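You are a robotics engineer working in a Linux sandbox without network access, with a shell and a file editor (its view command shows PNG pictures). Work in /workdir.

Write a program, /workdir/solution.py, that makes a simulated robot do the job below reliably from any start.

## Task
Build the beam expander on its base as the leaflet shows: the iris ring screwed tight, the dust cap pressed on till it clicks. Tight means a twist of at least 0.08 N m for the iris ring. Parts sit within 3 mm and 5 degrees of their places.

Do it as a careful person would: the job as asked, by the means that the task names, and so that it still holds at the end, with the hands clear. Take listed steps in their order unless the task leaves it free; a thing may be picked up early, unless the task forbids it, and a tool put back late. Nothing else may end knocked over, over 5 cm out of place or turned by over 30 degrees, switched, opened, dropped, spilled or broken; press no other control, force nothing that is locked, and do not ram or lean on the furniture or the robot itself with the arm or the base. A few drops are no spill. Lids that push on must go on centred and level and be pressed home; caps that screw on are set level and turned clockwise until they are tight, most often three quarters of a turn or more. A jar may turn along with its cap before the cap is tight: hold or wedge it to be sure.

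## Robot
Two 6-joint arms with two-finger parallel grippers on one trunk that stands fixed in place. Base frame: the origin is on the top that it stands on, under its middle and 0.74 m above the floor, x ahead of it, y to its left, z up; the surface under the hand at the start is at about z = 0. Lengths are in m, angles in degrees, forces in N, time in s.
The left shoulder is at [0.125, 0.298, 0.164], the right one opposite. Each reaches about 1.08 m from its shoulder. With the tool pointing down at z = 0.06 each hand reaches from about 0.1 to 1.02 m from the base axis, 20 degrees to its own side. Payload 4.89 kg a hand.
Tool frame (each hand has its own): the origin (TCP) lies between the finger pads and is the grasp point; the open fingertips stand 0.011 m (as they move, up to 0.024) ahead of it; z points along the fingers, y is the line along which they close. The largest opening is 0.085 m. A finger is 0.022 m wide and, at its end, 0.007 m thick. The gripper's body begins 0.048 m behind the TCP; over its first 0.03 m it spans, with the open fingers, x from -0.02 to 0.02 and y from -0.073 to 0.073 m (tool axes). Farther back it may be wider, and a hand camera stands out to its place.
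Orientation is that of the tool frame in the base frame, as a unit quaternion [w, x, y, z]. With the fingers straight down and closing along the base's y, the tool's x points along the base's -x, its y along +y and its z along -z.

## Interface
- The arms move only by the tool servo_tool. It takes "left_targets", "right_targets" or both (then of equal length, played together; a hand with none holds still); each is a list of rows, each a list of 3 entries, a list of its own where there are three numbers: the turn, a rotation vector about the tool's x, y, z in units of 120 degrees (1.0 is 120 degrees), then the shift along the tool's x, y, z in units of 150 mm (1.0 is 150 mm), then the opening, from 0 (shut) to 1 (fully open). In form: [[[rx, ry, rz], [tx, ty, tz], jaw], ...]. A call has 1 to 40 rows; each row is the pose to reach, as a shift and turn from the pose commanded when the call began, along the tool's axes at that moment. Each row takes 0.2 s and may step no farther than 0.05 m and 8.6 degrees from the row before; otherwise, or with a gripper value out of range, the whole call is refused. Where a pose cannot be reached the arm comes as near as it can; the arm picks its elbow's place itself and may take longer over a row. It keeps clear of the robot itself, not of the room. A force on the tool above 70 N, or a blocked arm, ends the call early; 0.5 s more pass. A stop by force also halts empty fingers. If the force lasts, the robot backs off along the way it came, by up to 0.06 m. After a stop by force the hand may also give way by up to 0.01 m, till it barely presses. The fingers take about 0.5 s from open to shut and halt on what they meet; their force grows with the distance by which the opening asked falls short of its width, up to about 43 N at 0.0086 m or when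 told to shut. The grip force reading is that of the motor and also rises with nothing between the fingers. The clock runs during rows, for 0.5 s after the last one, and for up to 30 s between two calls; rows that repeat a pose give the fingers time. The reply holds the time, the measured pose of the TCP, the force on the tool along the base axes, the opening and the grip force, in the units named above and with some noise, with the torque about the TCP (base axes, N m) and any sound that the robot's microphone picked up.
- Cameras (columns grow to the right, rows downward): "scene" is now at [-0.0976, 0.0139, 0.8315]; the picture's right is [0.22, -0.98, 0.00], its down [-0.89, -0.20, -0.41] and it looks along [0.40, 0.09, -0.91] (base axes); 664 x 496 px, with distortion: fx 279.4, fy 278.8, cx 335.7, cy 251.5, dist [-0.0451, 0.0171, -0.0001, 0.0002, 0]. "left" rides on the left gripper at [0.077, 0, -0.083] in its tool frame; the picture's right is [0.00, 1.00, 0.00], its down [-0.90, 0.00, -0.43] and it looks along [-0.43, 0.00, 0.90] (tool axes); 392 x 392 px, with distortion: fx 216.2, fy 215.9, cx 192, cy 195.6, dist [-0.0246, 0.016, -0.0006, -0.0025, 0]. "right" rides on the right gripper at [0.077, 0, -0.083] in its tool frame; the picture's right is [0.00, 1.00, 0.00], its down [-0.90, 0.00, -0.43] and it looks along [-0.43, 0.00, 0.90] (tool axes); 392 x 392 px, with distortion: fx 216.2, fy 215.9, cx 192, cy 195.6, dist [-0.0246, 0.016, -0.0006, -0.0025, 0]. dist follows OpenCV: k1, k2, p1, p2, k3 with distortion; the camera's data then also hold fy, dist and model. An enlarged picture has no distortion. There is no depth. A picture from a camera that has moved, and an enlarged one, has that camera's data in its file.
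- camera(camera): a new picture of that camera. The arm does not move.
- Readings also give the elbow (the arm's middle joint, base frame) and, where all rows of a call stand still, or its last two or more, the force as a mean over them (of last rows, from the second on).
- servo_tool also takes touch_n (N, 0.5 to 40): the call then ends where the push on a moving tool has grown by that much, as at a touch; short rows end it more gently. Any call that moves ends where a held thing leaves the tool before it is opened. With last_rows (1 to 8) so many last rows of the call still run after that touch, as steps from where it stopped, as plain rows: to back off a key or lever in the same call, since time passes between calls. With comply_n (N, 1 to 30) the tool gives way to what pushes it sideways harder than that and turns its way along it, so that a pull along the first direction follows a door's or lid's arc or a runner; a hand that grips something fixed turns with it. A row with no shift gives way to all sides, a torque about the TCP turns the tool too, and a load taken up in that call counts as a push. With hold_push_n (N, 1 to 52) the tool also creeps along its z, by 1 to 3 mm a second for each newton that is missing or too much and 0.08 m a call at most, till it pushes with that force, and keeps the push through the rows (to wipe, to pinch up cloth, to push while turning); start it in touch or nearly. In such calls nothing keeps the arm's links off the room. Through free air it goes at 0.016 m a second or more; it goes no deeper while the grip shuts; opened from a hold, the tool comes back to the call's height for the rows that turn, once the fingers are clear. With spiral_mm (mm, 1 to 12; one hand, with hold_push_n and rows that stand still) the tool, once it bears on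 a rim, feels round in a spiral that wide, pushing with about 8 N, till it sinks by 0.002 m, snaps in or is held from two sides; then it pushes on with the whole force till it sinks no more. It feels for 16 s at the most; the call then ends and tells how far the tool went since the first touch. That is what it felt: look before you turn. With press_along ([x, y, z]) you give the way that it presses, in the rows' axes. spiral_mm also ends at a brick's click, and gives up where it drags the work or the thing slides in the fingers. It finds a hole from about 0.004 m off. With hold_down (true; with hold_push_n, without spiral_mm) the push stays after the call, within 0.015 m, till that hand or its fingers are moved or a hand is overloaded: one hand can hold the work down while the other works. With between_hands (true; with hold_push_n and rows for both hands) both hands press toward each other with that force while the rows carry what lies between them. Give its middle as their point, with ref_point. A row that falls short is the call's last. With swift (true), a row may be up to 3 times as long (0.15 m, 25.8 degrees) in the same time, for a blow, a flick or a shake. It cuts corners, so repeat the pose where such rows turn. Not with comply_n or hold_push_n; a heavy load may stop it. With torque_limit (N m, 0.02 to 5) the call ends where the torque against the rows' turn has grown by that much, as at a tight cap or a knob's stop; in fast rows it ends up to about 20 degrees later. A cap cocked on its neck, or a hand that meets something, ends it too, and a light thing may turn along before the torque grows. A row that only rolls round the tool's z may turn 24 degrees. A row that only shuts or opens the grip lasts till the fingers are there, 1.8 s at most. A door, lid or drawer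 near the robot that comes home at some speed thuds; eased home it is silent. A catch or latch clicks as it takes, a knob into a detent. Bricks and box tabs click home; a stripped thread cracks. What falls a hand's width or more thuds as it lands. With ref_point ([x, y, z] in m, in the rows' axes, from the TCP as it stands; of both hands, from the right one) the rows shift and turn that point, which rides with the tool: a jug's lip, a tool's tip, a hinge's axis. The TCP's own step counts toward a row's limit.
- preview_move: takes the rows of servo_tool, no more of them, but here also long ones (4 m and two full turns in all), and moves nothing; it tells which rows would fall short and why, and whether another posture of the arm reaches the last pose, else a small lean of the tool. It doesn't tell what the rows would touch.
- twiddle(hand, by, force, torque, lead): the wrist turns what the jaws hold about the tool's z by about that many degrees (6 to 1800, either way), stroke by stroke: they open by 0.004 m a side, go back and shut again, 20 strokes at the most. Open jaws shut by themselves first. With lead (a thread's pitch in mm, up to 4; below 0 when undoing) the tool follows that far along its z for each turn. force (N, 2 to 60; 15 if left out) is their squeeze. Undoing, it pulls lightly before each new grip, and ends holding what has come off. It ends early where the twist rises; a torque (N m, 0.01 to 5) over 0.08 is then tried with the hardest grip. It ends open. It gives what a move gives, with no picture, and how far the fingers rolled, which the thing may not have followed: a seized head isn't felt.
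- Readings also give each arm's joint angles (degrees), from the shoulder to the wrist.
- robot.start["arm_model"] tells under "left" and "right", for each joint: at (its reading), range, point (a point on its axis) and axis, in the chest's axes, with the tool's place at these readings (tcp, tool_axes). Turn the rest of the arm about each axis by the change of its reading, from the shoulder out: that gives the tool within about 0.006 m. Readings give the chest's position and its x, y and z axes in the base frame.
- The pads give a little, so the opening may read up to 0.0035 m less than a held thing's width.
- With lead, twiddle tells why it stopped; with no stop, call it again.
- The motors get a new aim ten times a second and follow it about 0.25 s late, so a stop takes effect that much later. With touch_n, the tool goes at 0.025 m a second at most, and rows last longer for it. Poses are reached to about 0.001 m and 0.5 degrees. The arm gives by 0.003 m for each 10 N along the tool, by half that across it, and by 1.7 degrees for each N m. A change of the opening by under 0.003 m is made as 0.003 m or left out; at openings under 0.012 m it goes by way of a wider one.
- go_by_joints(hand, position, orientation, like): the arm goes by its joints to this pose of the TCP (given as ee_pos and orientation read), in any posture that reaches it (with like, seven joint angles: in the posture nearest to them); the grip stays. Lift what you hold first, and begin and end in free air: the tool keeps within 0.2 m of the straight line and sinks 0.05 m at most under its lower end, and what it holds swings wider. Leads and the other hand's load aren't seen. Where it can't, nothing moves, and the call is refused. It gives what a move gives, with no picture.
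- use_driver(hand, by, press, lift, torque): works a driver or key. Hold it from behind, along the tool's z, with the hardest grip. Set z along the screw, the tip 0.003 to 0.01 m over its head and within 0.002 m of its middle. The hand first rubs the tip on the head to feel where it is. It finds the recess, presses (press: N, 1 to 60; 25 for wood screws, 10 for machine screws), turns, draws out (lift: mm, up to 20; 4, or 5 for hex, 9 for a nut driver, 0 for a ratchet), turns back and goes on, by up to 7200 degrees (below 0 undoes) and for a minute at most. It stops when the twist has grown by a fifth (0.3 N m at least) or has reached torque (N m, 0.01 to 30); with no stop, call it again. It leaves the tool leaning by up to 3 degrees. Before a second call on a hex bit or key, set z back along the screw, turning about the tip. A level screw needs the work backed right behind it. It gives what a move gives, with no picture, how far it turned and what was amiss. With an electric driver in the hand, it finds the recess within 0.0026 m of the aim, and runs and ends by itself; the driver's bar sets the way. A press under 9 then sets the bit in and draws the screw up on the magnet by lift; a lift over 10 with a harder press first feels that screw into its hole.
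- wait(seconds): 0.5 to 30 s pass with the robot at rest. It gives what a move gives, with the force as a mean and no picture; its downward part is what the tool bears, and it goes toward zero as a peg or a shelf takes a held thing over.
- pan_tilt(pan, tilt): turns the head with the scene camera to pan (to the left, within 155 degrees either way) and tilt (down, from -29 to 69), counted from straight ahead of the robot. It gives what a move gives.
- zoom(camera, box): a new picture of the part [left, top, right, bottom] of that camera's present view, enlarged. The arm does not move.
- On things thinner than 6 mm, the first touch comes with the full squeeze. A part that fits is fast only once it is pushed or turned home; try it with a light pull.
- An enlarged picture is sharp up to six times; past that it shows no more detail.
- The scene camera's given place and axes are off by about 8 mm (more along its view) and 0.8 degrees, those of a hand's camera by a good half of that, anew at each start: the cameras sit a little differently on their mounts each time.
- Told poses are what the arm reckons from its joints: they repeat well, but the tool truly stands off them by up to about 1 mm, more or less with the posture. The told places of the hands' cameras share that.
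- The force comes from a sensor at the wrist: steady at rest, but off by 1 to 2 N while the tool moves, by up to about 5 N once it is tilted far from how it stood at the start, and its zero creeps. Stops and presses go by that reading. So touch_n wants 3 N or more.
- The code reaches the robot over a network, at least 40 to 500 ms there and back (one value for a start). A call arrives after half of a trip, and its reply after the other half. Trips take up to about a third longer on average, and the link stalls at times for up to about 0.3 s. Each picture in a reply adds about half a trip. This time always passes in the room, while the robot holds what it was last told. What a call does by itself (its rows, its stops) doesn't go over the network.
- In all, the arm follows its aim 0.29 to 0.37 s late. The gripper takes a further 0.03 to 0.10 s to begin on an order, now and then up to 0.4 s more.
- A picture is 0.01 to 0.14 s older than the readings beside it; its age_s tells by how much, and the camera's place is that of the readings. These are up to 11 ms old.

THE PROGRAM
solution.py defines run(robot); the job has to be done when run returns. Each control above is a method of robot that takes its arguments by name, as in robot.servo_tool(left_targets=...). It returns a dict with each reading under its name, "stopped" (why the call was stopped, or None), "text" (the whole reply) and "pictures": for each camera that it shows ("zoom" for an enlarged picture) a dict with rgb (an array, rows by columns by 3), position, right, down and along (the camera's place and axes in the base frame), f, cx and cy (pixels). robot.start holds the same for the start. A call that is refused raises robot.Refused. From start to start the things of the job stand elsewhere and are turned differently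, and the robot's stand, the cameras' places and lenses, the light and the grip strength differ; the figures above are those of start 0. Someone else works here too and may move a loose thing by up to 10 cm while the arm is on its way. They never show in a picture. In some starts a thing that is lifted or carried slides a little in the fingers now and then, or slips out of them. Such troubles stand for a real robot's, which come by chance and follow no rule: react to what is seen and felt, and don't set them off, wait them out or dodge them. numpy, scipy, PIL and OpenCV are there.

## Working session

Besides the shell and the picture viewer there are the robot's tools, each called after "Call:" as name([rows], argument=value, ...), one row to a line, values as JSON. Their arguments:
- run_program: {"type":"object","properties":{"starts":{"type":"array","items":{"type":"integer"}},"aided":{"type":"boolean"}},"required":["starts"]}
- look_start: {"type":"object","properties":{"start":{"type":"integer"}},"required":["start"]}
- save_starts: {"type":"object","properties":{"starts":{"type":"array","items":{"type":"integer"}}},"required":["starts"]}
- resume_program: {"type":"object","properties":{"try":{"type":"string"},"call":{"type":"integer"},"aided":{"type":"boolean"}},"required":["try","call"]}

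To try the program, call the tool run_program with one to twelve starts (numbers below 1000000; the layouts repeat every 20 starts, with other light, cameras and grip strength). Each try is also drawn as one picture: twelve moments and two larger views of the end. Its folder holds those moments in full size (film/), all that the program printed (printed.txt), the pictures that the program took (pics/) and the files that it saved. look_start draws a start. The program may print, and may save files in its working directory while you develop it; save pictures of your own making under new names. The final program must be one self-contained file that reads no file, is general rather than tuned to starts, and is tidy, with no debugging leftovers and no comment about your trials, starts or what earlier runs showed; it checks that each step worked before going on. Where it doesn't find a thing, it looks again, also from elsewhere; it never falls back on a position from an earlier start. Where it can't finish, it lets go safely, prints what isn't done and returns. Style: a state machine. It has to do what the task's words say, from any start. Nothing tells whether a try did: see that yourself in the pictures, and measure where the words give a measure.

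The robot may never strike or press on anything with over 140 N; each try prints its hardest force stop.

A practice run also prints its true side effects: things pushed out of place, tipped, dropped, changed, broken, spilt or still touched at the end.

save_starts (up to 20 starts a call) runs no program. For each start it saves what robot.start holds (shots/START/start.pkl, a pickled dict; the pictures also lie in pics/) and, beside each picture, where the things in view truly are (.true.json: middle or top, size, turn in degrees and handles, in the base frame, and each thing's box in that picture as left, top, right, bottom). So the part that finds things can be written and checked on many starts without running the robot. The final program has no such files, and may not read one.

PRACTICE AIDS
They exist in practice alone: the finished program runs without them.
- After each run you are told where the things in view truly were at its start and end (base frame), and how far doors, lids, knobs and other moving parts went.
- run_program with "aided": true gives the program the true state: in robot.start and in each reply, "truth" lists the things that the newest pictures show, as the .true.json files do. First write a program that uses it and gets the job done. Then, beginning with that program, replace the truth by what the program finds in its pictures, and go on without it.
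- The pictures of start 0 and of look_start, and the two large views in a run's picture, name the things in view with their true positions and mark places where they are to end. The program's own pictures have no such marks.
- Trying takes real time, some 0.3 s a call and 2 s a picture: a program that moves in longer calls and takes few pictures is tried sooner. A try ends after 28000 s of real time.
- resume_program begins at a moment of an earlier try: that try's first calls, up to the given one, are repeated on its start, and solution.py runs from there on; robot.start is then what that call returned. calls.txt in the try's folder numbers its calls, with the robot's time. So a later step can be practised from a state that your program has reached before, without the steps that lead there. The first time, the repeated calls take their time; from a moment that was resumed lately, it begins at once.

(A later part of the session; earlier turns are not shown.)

Call:
run_program(starts=[75,76,77,78,79,80])

```text
start 75: the program ran to its end; ended at 1233 s after 532 calls; force stops 0; side effects: none; picture: runs/050_start75/film.png
truly, at the start (base frame, m): fibre port base middle [0.127, -0.108, 0.027], turned -54.0 degrees; cage rod middle [0.455, 0.153, 0.067], turned -87.0 degrees; cage rod middle [0.457, 0.119, 0.067], turned -87.0 degrees; cage rod middle [0.459, 0.085, 0.067], turned -87.0 degrees; cage rod middle [0.46, 0.051, 0.067], turned -87.0 degrees; green lens cell middle [0.378, -0.284, 0.007], turned 31.0 degrees; short lens tube middle [0.363, -0.099, 0.008], turned 58.0 degrees; red cage plate middle [0.435, 0.287, 0.006], turned -156.0 degrees; gold waveplate cell middle [0.472, -0.345, 0.007], turned 145.0 degrees; blue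 cage plate middle [0.44, -0.071, 0.006], turned -168.0 degrees; purple lens cell middle [0.417, -0.409, 0.007], turned 33.0 degrees; short lens tube middle [0.308, 0.207, 0.008], turned -162.0 degrees; silver end plate middle [0.327, 0.063, 0.01], turned 64.0 degrees; iris ring middle [0.411, -0.517, 0.011], turned 118.0 degrees; dust cap middle [0.335, -0.186, 0.007], turned 80.0 degrees; expander leaflet middle [0.62, -0.112, 0.133], turned -88.0 degrees
truly, at the end (base frame, m): fibre port base middle [0.127, -0.108, 0.027], turned -54.0 degrees; cage rod middle [0.148, -0.111, 0.089], turned -113.0 degrees; cage rod middle [0.13, -0.087, 0.089], turned -35.0 degrees; cage rod middle [0.124, -0.129, 0.089], turned -143.0 degrees; cage rod middle [0.106, -0.105, 0.089], turned 98.0 degrees; short lens tube middle [0.127, -0.108, 0.061], turned 81.0 degrees; red cage plate middle [0.127, -0.108, 0.075], turned 37.0 degrees; blue cage plate middle [0.127, -0.108, 0.118], turned -52.0 degrees; silver end plate middle [0.127, -0.108, 0.149], turned 38.0 degrees; iris ring middle [0.127, -0.108, 0.163], turned -174.0 degrees; dust cap middle [0.127, -0.108, 0.173], turned 118.0 degrees
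the cage rod slipped out of the fingers
the cage rod is not where it was
the cage rod is not where it was
the cage rod slipped out of the fingers
the cage rod is not where it was
the cage rod is not where it was
the blue cage plate slipped out of the fingers

start 76: the program ran to its end; ended at 830 s after 380 calls; force stops 0; side effects: none; picture: runs/050_start76/film.png
truly, at the start (base frame, m): fibre port base middle [0.168, 0.046, 0.027], turned -18.0 degrees; cage rod middle [0.315, 0.219, 0.067], turned -68.0 degrees; cage rod middle [0.328, 0.188, 0.067], turned -68.0 degrees; cage rod middle [0.341, 0.156, 0.067], turned -68.0 degrees; cage rod middle [0.354, 0.125, 0.067], turned -68.0 degrees; green lens cell middle [0.387, -0.141, 0.007], turned 52.0 degrees; short lens tube middle [0.281, 0.012, 0.008], turned 64.0 degrees; red cage plate middle [0.216, 0.22, 0.006], turned 30.0 degrees; gold waveplate cell middle [0.098, -0.224, 0.007], turned -167.0 degrees; long lens tube middle [0.192, -0.191, 0.015], turned 81.0 degrees; blue cage plate middle [0.267, -0.363, 0.006], turned -36.0 degrees; purple lens cell middle [0.416, -0.012, 0.007], turned 160.0 degrees; short lens tube middle [0.36, -0.033, 0.008], turned -52.0 degrees; silver end plate middle [0.177, -0.129, 0.01], turned 133.0 degrees; iris ring middle [0.249, -0.121, 0.011], turned 48.0 degrees; dust cap middle [0.415, -0.261, 0.007], turned 14.0 degrees
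truly, at the end (base frame, m): fibre port base middle [0.168, 0.046, 0.027], turned -18.0 degrees; cage rod middle [0.187, 0.056, 0.089], turned -109.0 degrees; cage rod middle [0.159, 0.065, 0.089], turned 179.0 degrees; cage rod middle [0.149, 0.037, 0.089], turned -94.0 degrees; cage rod middle [0.178, 0.027, 0.089], turned -87.0 degrees; red cage plate middle [0.168, 0.046, 0.075], turned -18.0 degrees; blue cage plate middle [0.169, 0.046, 0.118], turned -17.0 degrees; purple lens cell middle [0.168, 0.046, 0.126], turned 157.0 degrees; short lens tube middle [0.168, 0.046, 0.132], turned -23.0 degrees; silver end plate middle [0.169, 0.046, 0.149], turned 162.0 degrees; iris ring middle [0.169, 0.046, 0.163], turned 59.0 degrees; dust cap middle [0.169, 0.046, 0.173], turned 176.0 degrees

start 77: the program ran to its end; ended at 999 s after 413 calls; force stops 0; side effects: none; picture: runs/050_start77/film.png
truly, at the start (base frame, m): fibre port base middle [0.415, 0.072, 0.027], turned 171.0 degrees; cage rod middle [0.403, 0.307, 0.067], turned -79.0 degrees; cage rod middle [0.409, 0.273, 0.067], turned -79.0 degrees; cage rod middle [0.415, 0.24, 0.067], turned -79.0 degrees; cage rod middle [0.421, 0.206, 0.067], turned -79.0 degrees; green lens cell middle [0.474, -0.026, 0.007], turned 43.0 degrees; short lens tube middle [0.314, 0.122, 0.008], turned -85.0 degrees; red cage plate middle [0.3, 0.305, 0.006], turned -148.0 degrees; gold waveplate cell middle [0.308, -0.262, 0.007], turned -10.0 degrees; long lens tube middle [0.421, -0.041, 0.015], turned -9.0 degrees; blue cage plate middle [0.289, -0.04, 0.006], turned -125.0 degrees; purple lens cell middle [0.119, -0.18, 0.007], turned 20.0 degrees; short lens tube middle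 [0.183, -0.021, 0.008], turned -128.0 degrees; silver end plate middle [0.228, 0.362, 0.01], turned 41.0 degrees; iris ring middle [0.297, -0.197, 0.011], turned 179.0 degrees; dust cap middle [0.446, -0.119, 0.007], turned -46.0 degrees
truly, at the end (base frame, m): fibre port base middle [0.415, 0.072, 0.027], turned 171.0 degrees; cage rod middle [0.403, 0.089, 0.089], turned -38.0 degrees; cage rod middle [0.428, 0.055, 0.089], turned 159.0 degrees; cage rod middle [0.398, 0.059, 0.089], turned -158.0 degrees; red cage plate middle [0.415, 0.072, 0.075], turned 83.0 degrees; long lens tube middle [0.416, 0.072, 0.096], turned 16.0 degrees; blue cage plate middle [0.415, 0.072, 0.118], turned -97.0 degrees; silver end plate middle [0.416, 0.072, 0.149], turned 82.0 degrees; iris ring middle [0.416, 0.072, 0.163], turned -159.0 degrees; dust cap middle [0.416, 0.072, 0.173], turned -23.0 degrees
the cage rod met nothing where its seat should be

start 78: the program ran to its end; ended at 891 s after 411 calls; force stops 0; side effects: none; picture: runs/050_start78/film.png
truly, at the start (base frame, m): fibre port base middle [0.28, 0.045, 0.027], turned -20.0 degrees; cage rod middle [0.371, 0.257, 0.067], turned -86.0 degrees; cage rod middle [0.373, 0.223, 0.067], turned -86.0 degrees; cage rod middle [0.376, 0.189, 0.067], turned -86.0 degrees; cage rod middle [0.378, 0.156, 0.067], turned -86.0 degrees; green lens cell middle [0.298, -0.24, 0.007], turned -107.0 degrees; short lens tube middle [0.283, 0.416, 0.008], turned -109.0 degrees; red cage plate middle [0.399, -0.074, 0.006], turned 105.0 degrees; gold waveplate cell middle [0.226, -0.156, 0.007], turned -147.0 degrees; long lens tube middle [0.532, -0.21, 0.015], turned 79.0 degrees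; blue cage plate middle [0.214, -0.268, 0.006], turned 14.0 degrees; purple lens cell middle [0.326, -0.16, 0.007], turned 30.0 degrees; short lens tube middle [0.301, 0.174, 0.008], turned -66.0 degrees; silver end plate middle [0.174, 0.205, 0.01], turned -124.0 degrees; iris ring middle [0.385, -0.268, 0.011], turned -80.0 degrees; dust cap middle [0.112, 0.009, 0.007], turned 3.0 degrees
truly, at the end (base frame, m): fibre port base middle [0.28, 0.045, 0.027], turned -20.0 degrees; cage rod middle [0.29, 0.026, 0.089], turned -50.0 degrees; cage rod middle [0.261, 0.036, 0.089], turned -111.0 degrees; cage rod middle [0.299, 0.054, 0.089], turned -110.0 degrees; cage rod middle [0.271, 0.064, 0.089], turned -152.0 degrees; short lens tube middle [0.28, 0.045, 0.061], turned -52.0 degrees; red cage plate middle [0.28, 0.045, 0.075], turned 71.0 degrees; long lens tube middle [0.28, 0.045, 0.096], turned -162.0 degrees; blue cage plate middle [0.281, 0.045, 0.118], turned 71.0 degrees; short lens tube middle [0.281, 0.045, 0.132], turned -54.0 degrees; silver end plate middle [0.281, 0.045, 0.149], turned -109.0 degrees; iris ring middle [0.281, 0.045, 0.163], turned -23.0 degrees; dust cap middle [0.281, 0.045, 0.173], turned 74.0 degrees

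start 79: the program ran to its end; ended at 941 s after 413 calls; force stops 0; side effects: none; picture: runs/050_start79/film.png
truly, at the start (base frame, m): fibre port base middle [0.311, -0.03, 0.027], turned -87.0 degrees; cage rod middle [0.453, 0.177, 0.067], turned -103.0 degrees; cage rod middle [0.445, 0.143, 0.067], turned -103.0 degrees; cage rod middle [0.438, 0.11, 0.067], turned -103.0 degrees; cage rod middle [0.43, 0.077, 0.067], turned -103.0 degrees; green lens cell middle [0.26, -0.384, 0.007], turned 71.0 degrees; short lens tube middle [0.381, 0.235, 0.008], turned -103.0 degrees; red cage plate middle [0.204, -0.082, 0.006], turned -67.0 degrees; gold waveplate cell middle [0.404, -0.385, 0.007], turned 161.0 degrees; long lens tube middle [0.435, -0.131, 0.015], turned -57.0 degrees; blue cage plate middle [0.294, 0.085, 0.006], turned 146.0 degrees; purple lens cell middle [0.421, -0.004, 0.007], turned -85.0 degrees; short lens tube middle [0.206, 0.204, 0.008], turned 149.0 degrees; silver end plate middle [0.146, 0.07, 0.01], turned 160.0 degrees; iris ring middle [0.367, -0.172, 0.011], turned -74.0 degrees; dust cap middle [0.332, -0.418, 0.007], turned -172.0 degrees
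truly, at the end (base frame, m): fibre port base middle [0.311, -0.03, 0.027], turned -99.0 degrees; cage rod middle [0.295, -0.043, 0.089], turned -155.0 degrees; cage rod middle [0.298, -0.013, 0.089], turned -23.0 degrees; cage rod middle [0.328, -0.017, 0.089], turned -115.0 degrees; cage rod middle [0.324, -0.046, 0.089], turned -69.0 degrees; short lens tube middle [0.311, -0.029, 0.061], turned -143.0 degrees; red cage plate middle [0.311, -0.03, 0.075], turned -97.0 degrees; long lens tube middle [0.311, -0.03, 0.096], turned -88.0 degrees; blue cage plate middle [0.311, -0.03, 0.118], turned 174.0 degrees; purple lens cell middle [0.311, -0.03, 0.126], turned -151.0 degrees; silver end plate middle [0.311, -0.03, 0.149], turned 175.0 degrees; iris ring middle [0.311, -0.03, 0.163], turned -64.0 degrees; dust cap middle [0.311, -0.03, 0.173], turned 108.0 degrees
the blue cage plate slipped out of the fingers

start 80: the program ran to its end; ended at 1000 s after 413 calls; force stops 0; side effects: none; picture: runs/050_start80/film.png
truly, at the start (base frame, m): fibre port base middle [0.155, 0.068, 0.027], turned -172.0 degrees; cage rod middle [0.384, 0.317, 0.067], turned -123.0 degrees; cage rod middle [0.365, 0.288, 0.067], turned -123.0 degrees; cage rod middle [0.347, 0.26, 0.067], turned -123.0 degrees; cage rod middle [0.328, 0.231, 0.067], turned -123.0 degrees; green lens cell middle [0.247, -0.228, 0.007], turned -37.0 degrees; short lens tube middle [0.247, 0.201, 0.008], turned 76.0 degrees; red cage plate middle [0.333, 0.109, 0.006], turned 96.0 degrees; gold waveplate cell middle [0.239, -0.124, 0.007], turned -30.0 degrees; long lens tube middle [0.264, 0.273, 0.015], turned -9.0 degrees; blue cage plate middle [0.416, -0.229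, 0.006], turned 46.0 degrees; purple lens cell middle [0.34, -0.121, 0.007], turned 94.0 degrees; short lens tube middle [0.163, -0.067, 0.008], turned -81.0 degrees; silver end plate middle [0.378, 0.452, 0.01], turned 163.0 degrees; iris ring middle [0.126, -0.159, 0.011], turned -82.0 degrees; dust cap middle [0.342, 0.015, 0.007], turned -131.0 degrees
truly, at the end (base frame, m): fibre port base middle [0.155, 0.068, 0.027], turned -172.0 degrees; cage rod middle [0.142, 0.05, 0.089], turned 145.0 degrees; cage rod middle [0.172, 0.055, 0.089], turned -157.0 degrees; cage rod middle [0.168, 0.084, 0.089], turned 111.0 degrees; cage rod middle [0.138, 0.08, 0.089], turned -142.0 degrees; red cage plate middle [0.155, 0.067, 0.075], turned -172.0 degrees; blue cage plate middle [0.155, 0.067, 0.118], turned 98.0 degrees; silver end plate middle [0.155, 0.067, 0.149], turned 8.0 degrees; iris ring middle [0.155, 0.067, 0.163], turned -59.0 degrees; dust cap middle [0.155, 0.067, 0.173], turned -138.0 degrees
the purple lens cell is not where it was
```

```bash
cd /workdir/runs/050_start79; ls; grep -n -i "twiddle" calls.txt | cut -c1-400; tail -45 calls.txt | cut -c1-160; ls pics | tail -30; cat ../../dev/pm.py
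```

```text
calls.txt
film
film.png
pics
printed.txt
solution.py
375:375 822.6 s twiddle
376:376 847.2 s twiddle
369 749.2 s zoom
370 749.5 s zoom
371 751.0 s servo_tool
372 753.4 s servo_tool
373 756.6 s servo_tool
374 756.8 s zoom
375 822.6 s twiddle
376 847.2 s twiddle
377 849.2 s servo_tool
378 850.6 s servo_tool
379 853.2 s servo_tool
380 854.6 s servo_tool
381 856.0 s servo_tool
382 858.2 s servo_tool
383 860.6 s servo_tool
384 860.8 s zoom
385 870.7 s servo_tool
386 873.7 s servo_tool
387 880.9 s servo_tool
388 882.7 s servo_tool
389 888.2 s servo_tool
390 888.4 s zoom
391 890.0 s servo_tool
392 891.6 s servo_tool
393 891.8 s zoom
394 893.1 s servo_tool
395 894.5 s servo_tool
396 896.5 s servo_tool
397 903.4 s servo_tool
398 903.6 s zoom
399 904.0 s zoom
400 905.4 s servo_tool
401 907.8 s servo_tool
402 911.7 s servo_tool
403 913.1 s servo_tool
404 914.5 s servo_tool
405 915.9 s servo_tool
406 917.3 s servo_tool
407 921.3 s servo_tool
408 924.1 s servo_tool
409 926.1 s servo_tool
410 928.1 s servo_tool
411 928.3 s zoom
412 937.3 s servo_tool
413 940.5 s servo_tool
387_zoom.json
387_zoom.png
393_zoom.json
393_zoom.png
394_zoom.json
394_zoom.png
401_zoom.json
401_zoom.png
403_zoom.json
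403_zoom.png
406_zoom.json
406_zoom.png
411_zoom.json
411_zoom.png
412_zoom.json
412_zoom.png
417_zoom.json
417_zoom.png
428_zoom.json
428_zoom.png
435_zoom.json
435_zoom.png
438_zoom.json
438_zoom.png
443_zoom.json
443_zoom.png
444_zoom.json
444_zoom.png
457_zoom.json
457_zoom.png
"""pm.py RUN out a b [size]: montage of the run's own pictures"""
import sys,glob,cv2,numpy as np,os
fs=sorted(f for f in glob.glob(f'/workdir/runs/{sys.argv[1]}/pics/*.png') if int(sys.argv[3])<=int(os.path.basename(f).split('_')[0])<=int(sys.argv[4]))
s=int(sys.argv[5]) if len(sys.argv)>5 else 300
ims=[]
for f in fs:
    im=(255*(cv2.imread(f)/255.)**.7).astype(np.uint8); im=cv2.resize(im,(s,s),interpolation=cv2.INTER_AREA); cv2.putText(im,os.path.basename(f)[:-4],(3,14),0,.45,(0,255,255),1,cv2.LINE_AA); ims.append(im)
n=min(len(ims),1560//s); ims+=[0*ims[0]]*(-len(ims)%n)
cv2.imwrite(f'/workdir/pics/{sys.argv[2]}.jpg',np.vstack([np.hstack(ims[i:i+n]) for i in range(0,len(ims),n)]),[1,88])
```

```bash
cd /workdir/dev; python3 pm.py 050_start79 b79 300 460 260; ls ../runs/050_start79/pics/*.png | wc -l; grep -n "" ../runs/050_start79/calls.txt | sed -n '255,300p' | cut -d: -f2 | tr '\n' ';'
```

```text
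139
255 539.1 s servo_tool;256 541.9 s servo_tool;257 543.3 s servo_tool;258 543.5 s zoom;259 547.8 s servo_tool;260 548.0 s zoom;261 549.8 s servo_tool;262 551.4 s servo_tool;263 551.6 s zoom;264 552.9 s servo_tool;265 554.3 s servo_tool;266 556.3 s servo_tool;267 557.9 s servo_tool;268 559.5 s servo_tool;269 562.5 s servo_tool;270 571.4 s servo_tool;271 574.8 s servo_tool;272 575.9 s pan_tilt;273 576.1 s camera;274 576.4 s zoom;275 576.6 s zoom;276 576.9 s zoom;277 577.2 s zoom;278 577.4 s zoom;279 577.6 s zoom;280 577.9 s zoom;281 578.1 s zoom;282 578.4 s zoom;283 578.7 s zoom;284 578.9 s zoom;285 579.2 s zoom;286 595.5 s servo_tool;287 597.3 s servo_tool;288 601.7 s servo_tool;289 601.9 s zoom;290 603.7 s servo_tool;291 605.4 s servo_tool;292 605.6 s zoom;293 607.8 s servo_tool;294 609.1 s servo_tool;295 611.1 s servo_tool;296 615.0 s servo_tool;297 615.1 s zoom;298 615.5 s zoom;299 616.9 s servo_tool;300 619.8 s servo_tool;
```

View /workdir/pics/b79.jpg

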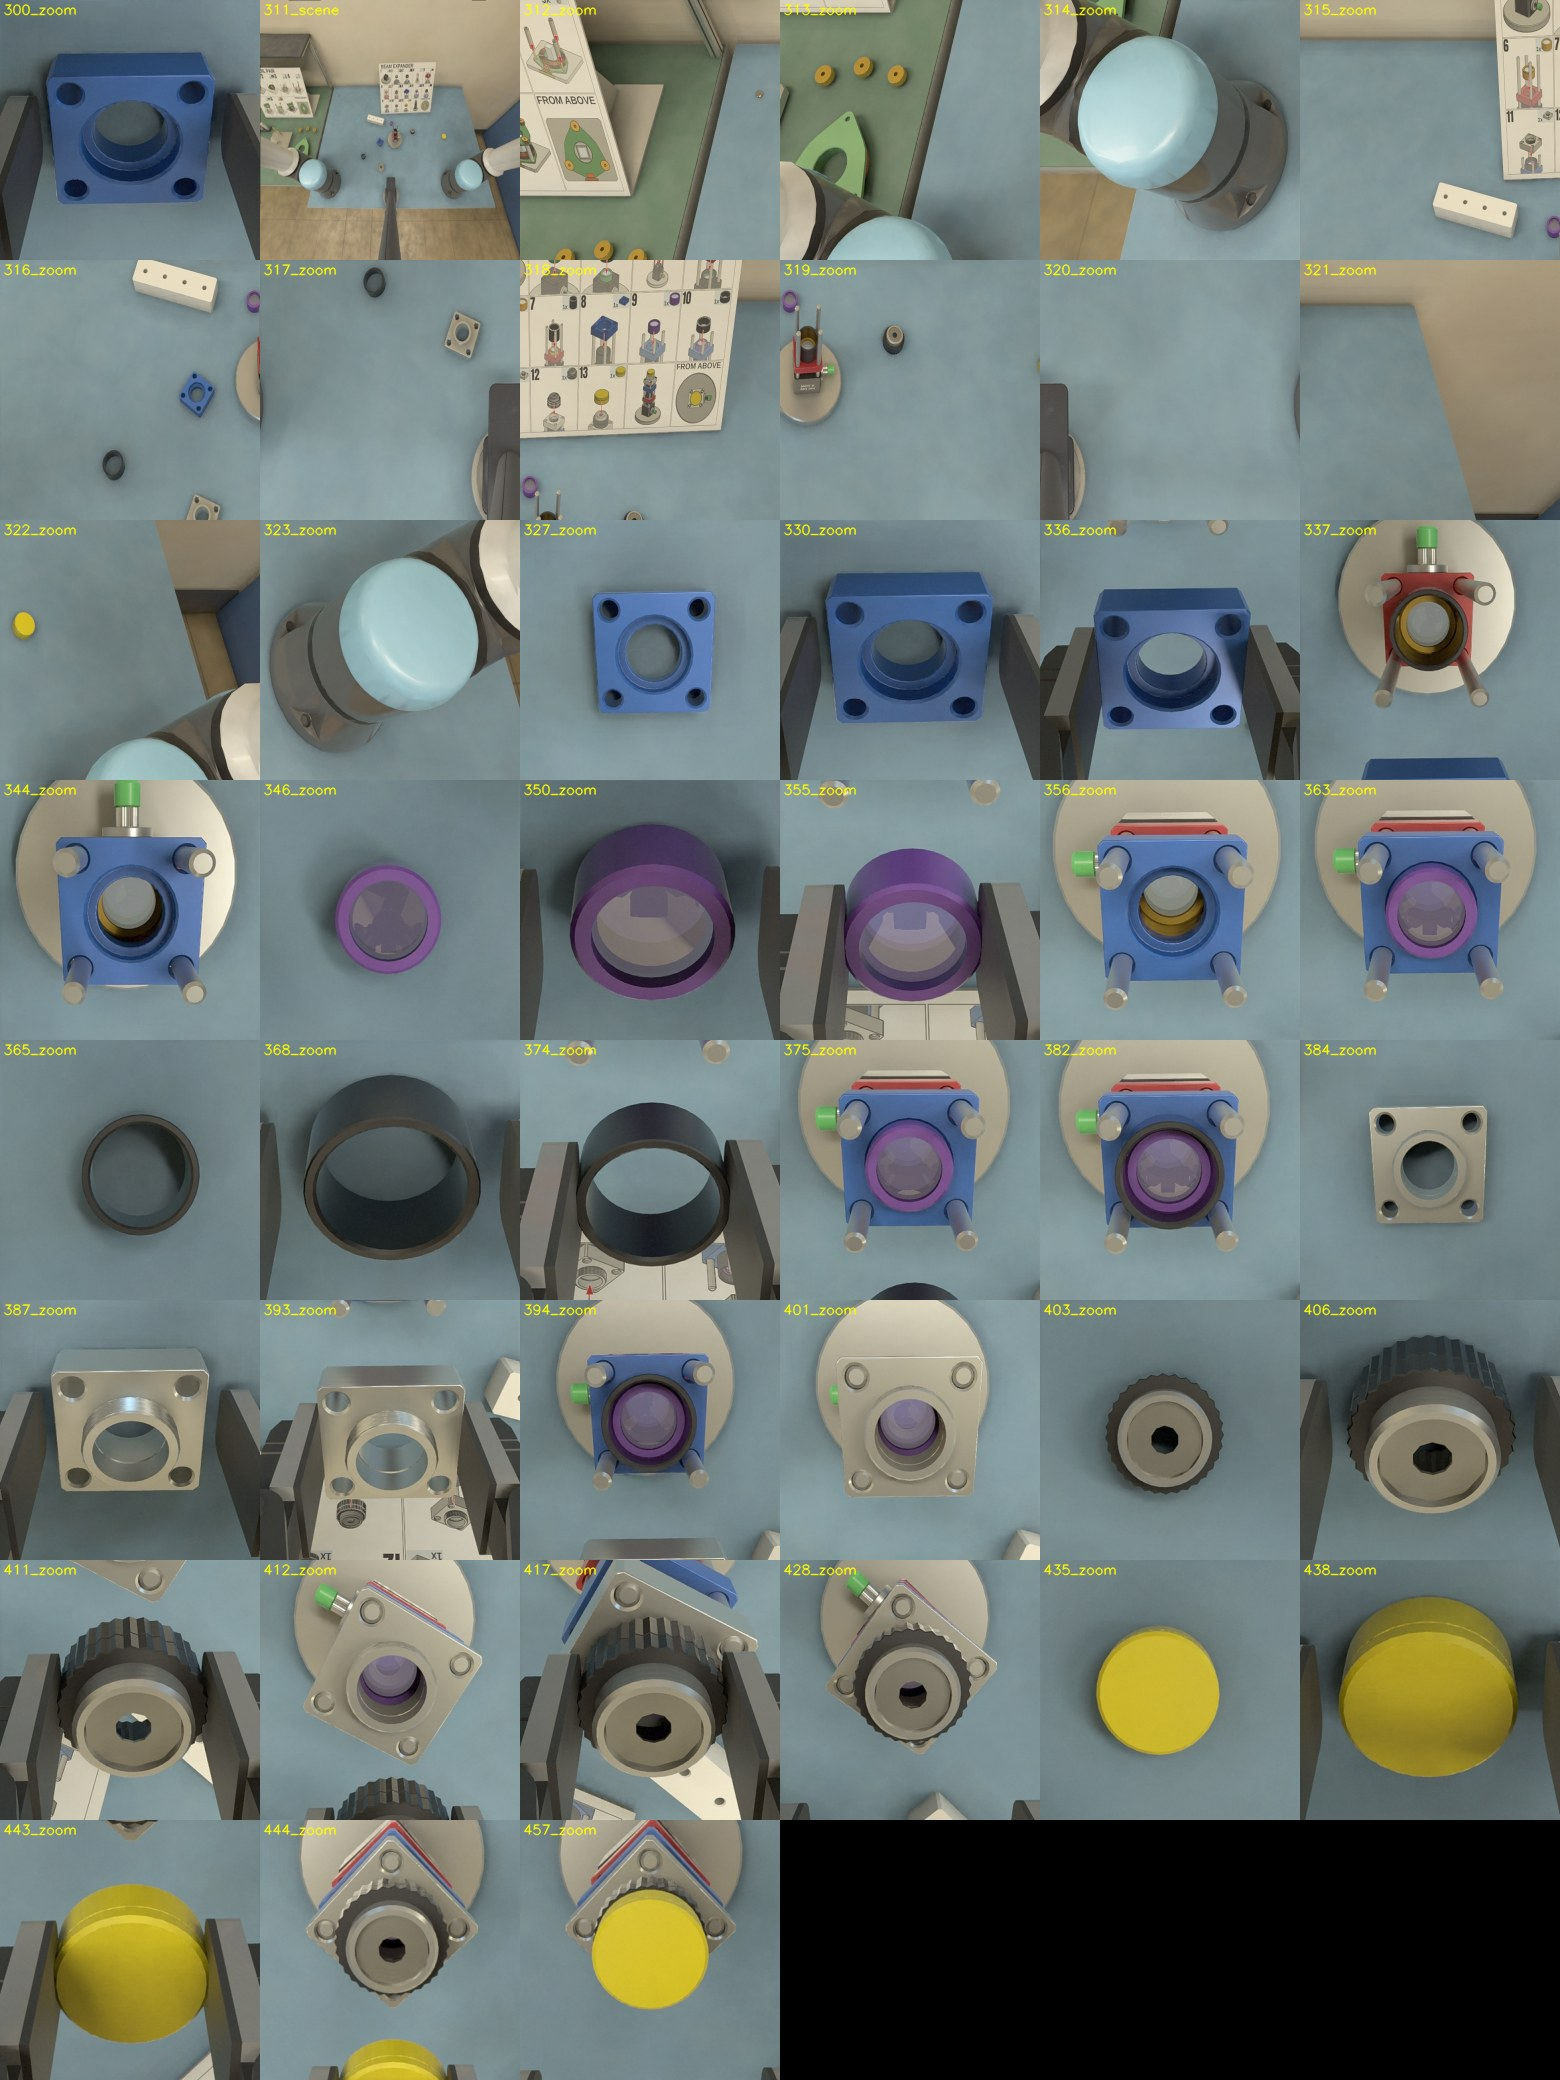

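```bash
cd /workdir; for d in runs/04[5-9]_start* runs/050*; do awk -v d=$d '{if ($4=="twiddle") printf "%.0f ", $2-t; t=$2} END {print d}' $d/calls.txt; done | grep "^[0-9]" | tr '\n' ';'; cat > solution.py <<'E'
import numpy as np
def show(robot, tag):
    t = robot.camera(camera="scene")["truth"]
    print(tag, [(x["name"][:6], round(x["yaw"], 1), round(1000 * x["centre"][2], 1)) for x in t if x["name"][:4] in ("fibr", "iris", "silv")])
def run(robot):
    s = robot.start
    side = "left" if s["left_ee_pos"][2] < 0.25 else "right"
    print(side, s.get(side + "_ee_pos"))
    show(robot, "start")
    for k in range(2):
        r = robot.twiddle(hand=side, by=1440, force=15, torque=0.2, lead=1.0)
        print([l for l in r["text"].split("\n") if not l.startswith(("left_", "right_", "chest", "head"))], r[side + "_moment"])
        show(robot, k)
E
```

```text
66 22 runs/045_start56;66 22 runs/045_start58;66 24 runs/045_start59;65 23 runs/045_start60;65 23 runs/045_start61;66 24 runs/045_start62;64 23 runs/046_start63;66 24 runs/046_start64;67 23 runs/046_start65;66 23 runs/046_start66;65 23 runs/046_start67;66 24 runs/049_start69;66 23 runs/049_start70;67 24 runs/049_start71;66 24 runs/049_start72;65 23 runs/049_start73;66 24 runs/049_start74;67 23 runs/050_start75;64 22 runs/050_start76;65 23 runs/050_start77;66 23 runs/050_start78;66 25 runs/050_start79;65 24 runs/050_start80;
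```

Call:
resume_program(try="runs/050_start79", call=373, aided=true)

```text
start 79: the program ran to its end; ended at 846 s after 5 calls; force stops 0; side effects: none; picture: runs/051_start79/film.png
truly, at the start (base frame, m): fibre port base middle [0.311, -0.03, 0.027], turned -87.0 degrees; cage rod middle [0.453, 0.177, 0.067], turned -103.0 degrees; cage rod middle [0.445, 0.143, 0.067], turned -103.0 degrees; cage rod middle [0.438, 0.11, 0.067], turned -103.0 degrees; cage rod middle [0.43, 0.077, 0.067], turned -103.0 degrees; green lens cell middle [0.26, -0.384, 0.007], turned 71.0 degrees; short lens tube middle [0.381, 0.235, 0.008], turned -103.0 degrees; red cage plate middle [0.204, -0.082, 0.006], turned -67.0 degrees; gold waveplate cell middle [0.404, -0.385, 0.007], turned 161.0 degrees; long lens tube middle [0.435, -0.131, 0.015], turned -57.0 degrees; blue cage plate middle [0.294, 0.085, 0.006], turned 146.0 degrees; purple lens cell middle [0.421, -0.004, 0.007], turned -85.0 degrees; short lens tube middle [0.206, 0.204, 0.008], turned 149.0 degrees; silver end plate middle [0.146, 0.07, 0.01], turned 160.0 degrees; iris ring middle [0.367, -0.172, 0.011], turned -74.0 degrees; dust cap middle [0.332, -0.418, 0.007], turned -172.0 degrees
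truly, at the end (base frame, m): fibre port base middle [0.311, -0.03, 0.027], turned -98.0 degrees; cage rod middle [0.294, -0.042, 0.089], turned -156.0 degrees; cage rod middle [0.299, -0.013, 0.089], turned -21.0 degrees; cage rod middle [0.328, -0.017, 0.089], turned -112.0 degrees; cage rod middle [0.324, -0.047, 0.089], turned -67.0 degrees; short lens tube middle [0.311, -0.029, 0.061], turned -142.0 degrees; red cage plate middle [0.311, -0.03, 0.075], turned -100.0 degrees; long lens tube middle [0.311, -0.029, 0.096], turned -94.0 degrees; blue cage plate middle [0.311, -0.03, 0.118], turned 169.0 degrees; purple lens cell middle [0.311, -0.03, 0.126], turned -156.0 degrees; silver end plate middle [0.311, -0.03, 0.149], turned 168.0 degrees; iris ring middle [0.311, -0.03, 0.163], turned -71.0 degrees; dust cap middle [0.332, -0.418, 0.007], turned -172.0 degrees; rod stand middle [0.442, 0.127, 0.013], turned -104.0 degrees; expander leaflet middle [0.598, -0.123, 0.133], turned -88.0 degrees
right [0.3114, -0.0305, 0.1816]
start [('fibre ', -87.0, 27.0), ('silver', -177.0, 149.0), ('iris r', -55.0, 166.0)]
['t: 821.4', 'fingers rolled: 1040.0', 'strokes: 7'] [-0.08, 0.07, 0.01]
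0 [('fibre ', -87.0, 27.0), ('silver', 179.0, 149.0), ('iris r', -9.0, 163.0)]
['t: 845.6', 'fingers rolled: 67.0', 'strokes: 3', 'stopped: the twist at the wrist rose to the torque asked for'] [0.05, 0.07, 0.01]
1 [('fibre ', -98.0, 27.0), ('silver', 168.0, 149.0), ('iris r', -71.0, 163.0)]
```

```bash
cd /workdir; cat > solution.py <<'E'
import numpy as np
def state(robot):
    t = {x["name"][:4]: x for x in robot.camera(camera="scene")["truth"]}
    return "base %.1f silver %.1f iris-silver %.1f z %.2f" % (t["fibr"]["yaw"], t["silv"]["yaw"], (t["iris"]["yaw"] - t["silv"]["yaw"]) % 360, 1000 * t["iris"]["centre"][2]), t
def run(robot):
    side = "right"
    r = robot.twiddle(hand=side, by=1440, force=15, torque=0.2, lead=1.0)
    s, t = state(robot); print(s, r["right_joint angles"] if "right_joint angles" in r else list(r), t["iris"])
    for k in range(2):
        r = robot.servo_tool(right_targets=[[[0, 0, -k * 0.06 * (j + 1) / 120 * 100], [0, 0, 0], 0.5] for j in range(8)])
    r = robot.servo_tool(right_targets=[[[0, 0, 0], [0, 0, 0], 0.2]] * 4)
    print("grip", r["right_width"], r["right_gripper_force"], r["right_moment"])
    for k in range(26):
        r = robot.servo_tool(right_targets=[[[0, 0, 3 / 120], [0, 0, 0], 0.2]] * 4)
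        print(3 * k + 3, r["right_moment"], r["right_wrist_force"], state(robot)[0])
E
```

```text
(no output)
```

Call:
resume_program(try="runs/050_start79", call=373, aided=true)

```text
start 79: the program ran to its end; ended at 877 s after 57 calls; force stops 0; side effects: exp iris is still touched; picture: runs/052_start79/film.png
truly, at the start (base frame, m): fibre port base middle [0.311, -0.03, 0.027], turned -87.0 degrees; cage rod middle [0.453, 0.177, 0.067], turned -103.0 degrees; cage rod middle [0.445, 0.143, 0.067], turned -103.0 degrees; cage rod middle [0.438, 0.11, 0.067], turned -103.0 degrees; cage rod middle [0.43, 0.077, 0.067], turned -103.0 degrees; green lens cell middle [0.26, -0.384, 0.007], turned 71.0 degrees; short lens tube middle [0.381, 0.235, 0.008], turned -103.0 degrees; red cage plate middle [0.204, -0.082, 0.006], turned -67.0 degrees; gold waveplate cell middle [0.404, -0.385, 0.007], turned 161.0 degrees; long lens tube middle [0.435, -0.131, 0.015], turned -57.0 degrees; blue cage plate middle [0.294, 0.085, 0.006], turned 146.0 degrees; purple lens cell middle [0.421, -0.004, 0.007], turned -85.0 degrees; short lens tube middle [0.206, 0.204, 0.008], turned 149.0 degrees; silver end plate middle [0.146, 0.07, 0.01], turned 160.0 degrees; iris ring middle [0.367, -0.172, 0.011], turned -74.0 degrees; dust cap middle [0.332, -0.418, 0.007], turned -172.0 degrees
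truly, at the end (base frame, m): fibre port base middle [0.311, -0.03, 0.027], turned -87.0 degrees; cage rod middle [0.297, -0.015, 0.089], turned -9.0 degrees; cage rod middle [0.327, -0.015, 0.089], turned -100.0 degrees; cage rod middle [0.327, -0.045, 0.089], turned -58.0 degrees; red cage plate middle [0.311, -0.03, 0.075], turned -89.0 degrees; long lens tube middle [0.312, -0.03, 0.097], turned -84.0 degrees; blue cage plate middle [0.312, -0.03, 0.118], turned 179.0 degrees; silver end plate middle [0.312, -0.031, 0.149], turned 177.0 degrees; iris ring middle [0.312, -0.031, 0.163], turned -62.0 degrees; dust cap middle [0.332, -0.418, 0.007], turned -172.0 degrees; rod stand middle [0.442, 0.127, 0.013], turned -104.0 degrees; expander leaflet middle [0.598, -0.123, 0.133], turned -88.0 degrees
s ring', 'centre': [0.311, -0.03, 0.163], 'size': [0.034, 0.034, 0.021], 'yaw': -9.0, 'tilt': 0, 'foot_top_z': [0.152, 0.173]}
grip 0.0333 41.8 [-0.04, 0.13, 0.0]
3 [-0.02, 0.0, 0.01] [-0.2, 0.0, 0.5] base -87.0 silver 179.0 iris-silver 170.0 z 163.00
6 [-0.09, 0.05, 0.02] [0.2, 0.5, 0.6] base -87.0 silver 179.0 iris-silver 166.0 z 163.00
9 [-0.04, 0.07, 0.01] [0.4, 0.2, 0.9] base -87.0 silver 179.0 iris-silver 163.0 z 163.00
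12 [-0.02, 0.01, 0.01] [0.0, 0.1, 0.5] base -87.0 silver 178.0 iris-silver 161.0 z 163.00
15 [-0.06, -0.05, 0.01] [-0.3, 0.5, 1.0] base -87.0 silver 178.0 iris-silver 158.0 z 163.00
18 [-0.16, 0.09, 0.01] [0.6, 1.2, 0.7] base -87.0 silver 178.0 iris-silver 155.0 z 163.00
21 [0.06, 0.05, 0.02] [0.4, -0.4, -0.1] base -87.0 silver 178.0 iris-silver 152.0 z 163.00
24 [-0.03, 0.09, 0.02] [0.8, 0.1, 0.9] base -87.0 silver 178.0 iris-silver 149.0 z 163.00
27 [-0.06, 0.0, 0.04] [0.1, 0.4, 0.1] base -87.0 silver 178.0 iris-silver 146.0 z 163.00
30 [-0.07, 0.06, 0.05] [0.6, 0.5, 0.4] base -87.0 silver 177.0 iris-silver 144.0 z 163.00
33 [-0.13, 0.19, 0.05] [1.6, 0.9, 1.3] base -87.0 silver 177.0 iris-silver 141.0 z 163.00
36 [0.01, 0.21, 0.08] [1.8, -0.1, 1.1] base -87.0 silver 177.0 iris-silver 139.0 z 163.00
39 [-0.01, 0.01, 0.09] [0.4, 0.1, 1.2] base -87.0 silver 176.0 iris-silver 136.0 z 163.00
42 [-0.12, 0.0, 0.1] [0.3, 0.7, 0.7] base -87.0 silver 176.0 iris-silver 133.0 z 163.00
45 [-0.07, 0.08, 0.11] [0.8, 0.4, 0.3] base -87.0 silver 176.0 iris-silver 130.0 z 163.00
48 [-0.12, 0.05, 0.15] [0.5, 0.8, 0.8] base -87.0 silver 175.0 iris-silver 128.0 z 163.00
51 [-0.14, 0.03, 0.15] [0.4, 0.9, 0.1] base -87.0 silver 175.0 iris-silver 126.0 z 163.00
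54 [-0.06, 0.0, 0.14] [0.1, 0.4, 0.3] base -87.0 silver 175.0 iris-silver 123.0 z 163.00
57 [-0.12, 0.03, 0.23] [0.2, 0.6, 1.2] base -87.0 silver 174.0 iris-silver 120.0 z 163.00
60 [-0.11, 0.03, 0.42] [0.4, 0.6, 0.3] base -87.0 silver 171.0 iris-silver 121.0 z 163.00
63 [-0.07, 0.12, 0.56] [1.0, 0.4, 0.3] base -87.0 silver 169.0 iris-silver 121.0 z 163.00
66 [-0.04, 0.04, 0.47] [0.5, 0.1, 1.1] base -87.0 silver 170.0 iris-silver 121.0 z 163.00
69 [-0.05, 0.12, 0.38] [1.1, 0.2, 0.5] base -87.0 silver 171.0 iris-silver 121.0 z 163.00
72 [-0.14, 0.11, 0.27] [1.0, 0.8, 0.7] base -87.0 silver 173.0 iris-silver 121.0 z 163.00
75 [-0.14, 0.06, 0.12] [0.5, 1.0, 0.5] base -87.0 silver 175.0 iris-silver 121.0 z 163.00
78 [-0.01, 0.05, 0.06] [-2.0, 2.6, 1.1] base -87.0 silver 177.0 iris-silver 121.0 z 163.00
```

```bash
cd /workdir; cat > solution.py <<'E'
import numpy as np
def state(robot):
    t = {x["name"][:4]: x for x in robot.camera(camera="scene")["truth"]}
    return "base %.1f silver %.1f iris-silver %.1f" % (t["fibr"]["yaw"], t["silv"]["yaw"], (t["iris"]["yaw"] - t["silv"]["yaw"]) % 360)
def short(r):
    return [l for l in r["text"].split("\n") if not l.startswith(("left_", "right_", "chest", "head"))], r["right_moment"], r["right_joint angles"][-1]
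def run(robot):
    for torque in (0.12, 0.12):
        r = robot.twiddle(hand="right", by=1440, force=15, torque=torque, lead=1.0)
        print(torque, short(r), state(robot))
    for k in range(2):
        r = robot.servo_tool(right_targets=[[[0, 0, 0], [0, 0, 0], 0.2]] * 4)
        print("grip", r["right_width"], short(r))
        r = robot.servo_tool(right_targets=[[[0, 0, 1.0 * (j + 1) / 120], [0, 0, 0], 0.2] for j in range(40)], torque_limit=0.2)
        print(short(r), state(robot))
        r = robot.servo_tool(right_targets=[[[0, 0, 0], [0, 0, 0], 0.5]] * 4)
        print("open", short(r), state(robot))
E
```

```text
(no output)
```

Call:
resume_program(try="runs/050_start79", call=373, aided=true)

```text
start 79: the program ran to its end; ended at 859 s after 14 calls; force stops 0; side effects: none; picture: runs/053_start79/film.png
truly, at the start (base frame, m): fibre port base middle [0.311, -0.03, 0.027], turned -87.0 degrees; cage rod middle [0.453, 0.177, 0.067], turned -103.0 degrees; cage rod middle [0.445, 0.143, 0.067], turned -103.0 degrees; cage rod middle [0.438, 0.11, 0.067], turned -103.0 degrees; cage rod middle [0.43, 0.077, 0.067], turned -103.0 degrees; green lens cell middle [0.26, -0.384, 0.007], turned 71.0 degrees; short lens tube middle [0.381, 0.235, 0.008], turned -103.0 degrees; red cage plate middle [0.204, -0.082, 0.006], turned -67.0 degrees; gold waveplate cell middle [0.404, -0.385, 0.007], turned 161.0 degrees; long lens tube middle [0.435, -0.131, 0.015], turned -57.0 degrees; blue cage plate middle [0.294, 0.085, 0.006], turned 146.0 degrees; purple lens cell middle [0.421, -0.004, 0.007], turned -85.0 degrees; short lens tube middle [0.206, 0.204, 0.008], turned 149.0 degrees; silver end plate middle [0.146,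 0.07, 0.01], turned 160.0 degrees; iris ring middle [0.367, -0.172, 0.011], turned -74.0 degrees; dust cap middle [0.332, -0.418, 0.007], turned -172.0 degrees
truly, at the end (base frame, m): fibre port base middle [0.311, -0.03, 0.027], turned -87.0 degrees; cage rod middle [0.297, -0.045, 0.089], turned -145.0 degrees; cage rod middle [0.296, -0.015, 0.089], turned -12.0 degrees; cage rod middle [0.327, -0.044, 0.089], turned -57.0 degrees; red cage plate middle [0.311, -0.03, 0.075], turned -88.0 degrees; long lens tube middle [0.311, -0.03, 0.096], turned -83.0 degrees; blue cage plate middle [0.311, -0.03, 0.118], turned -180.0 degrees; silver end plate middle [0.311, -0.03, 0.149], turned 180.0 degrees; iris ring middle [0.311, -0.03, 0.163], turned -59.0 degrees; dust cap middle [0.332, -0.418, 0.007], turned -172.0 degrees; rod stand middle [0.442, 0.127, 0.013], turned -104.0 degrees; expander leaflet middle [0.598, -0.123, 0.133], turned -88.0 degrees
0.12 (['t: 821.7', 'fingers rolled: 1040.0', 'strokes: 7'], [0.03, 0.05, 0.0], 147.1) base -87.0 silver 179.0 iris-silver 172.0
0.12 (['t: 845.1', 'fingers rolled: 39.0', 'strokes: 2', 'stopped: the twist at the wrist rose to the torque asked for'], [-0.13, 0.23, 0.0], -37.2) base -87.0 silver 179.0 iris-silver 123.0
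grip 0.0326 (['t: 847.1', "right joints allow a turn about the tool's z of: [210.0, -130.0]"], [-0.06, 0.15, 0.0], -37.2)
(['t: 850.4', "right joints allow a turn about the tool's z of: [200.0, -140.0]", 'stopped in row 9 (right hand): the torque grew by the amount asked; the commanded pose is now the measured one'], [-0.01, 0.13, 0.18], -30.2) base -87.0 silver 174.0 iris-silver 121.0
open (['t: 852.5', "right joints allow a turn about the tool's z of: [200.0, -140.0]"], [0.04, 0.06, 0.0], -29.9) base -87.0 silver 180.0 iris-silver 121.0
grip 0.0337 (['t: 854.9', "right joints allow a turn about the tool's z of: [200.0, -140.0]"], [0.01, 0.08, 0.01], -29.9)
(['t: 857.0', "right joints allow a turn about the tool's z of: [200.0, -150.0]", 'stopped in row 7 (right hand): the torque grew by the amount asked; the commanded pose is now the measured one'], [-0.1, 0.14, 0.17], -24.7) base -87.0 silver 174.0 iris-silver 121.0
open (['t: 859.1', "right joints allow a turn about the tool's z of: [200.0, -150.0]"], [-0.14, 0.13, -0.01], -24.7) base -87.0 silver 180.0 iris-silver 121.0
```

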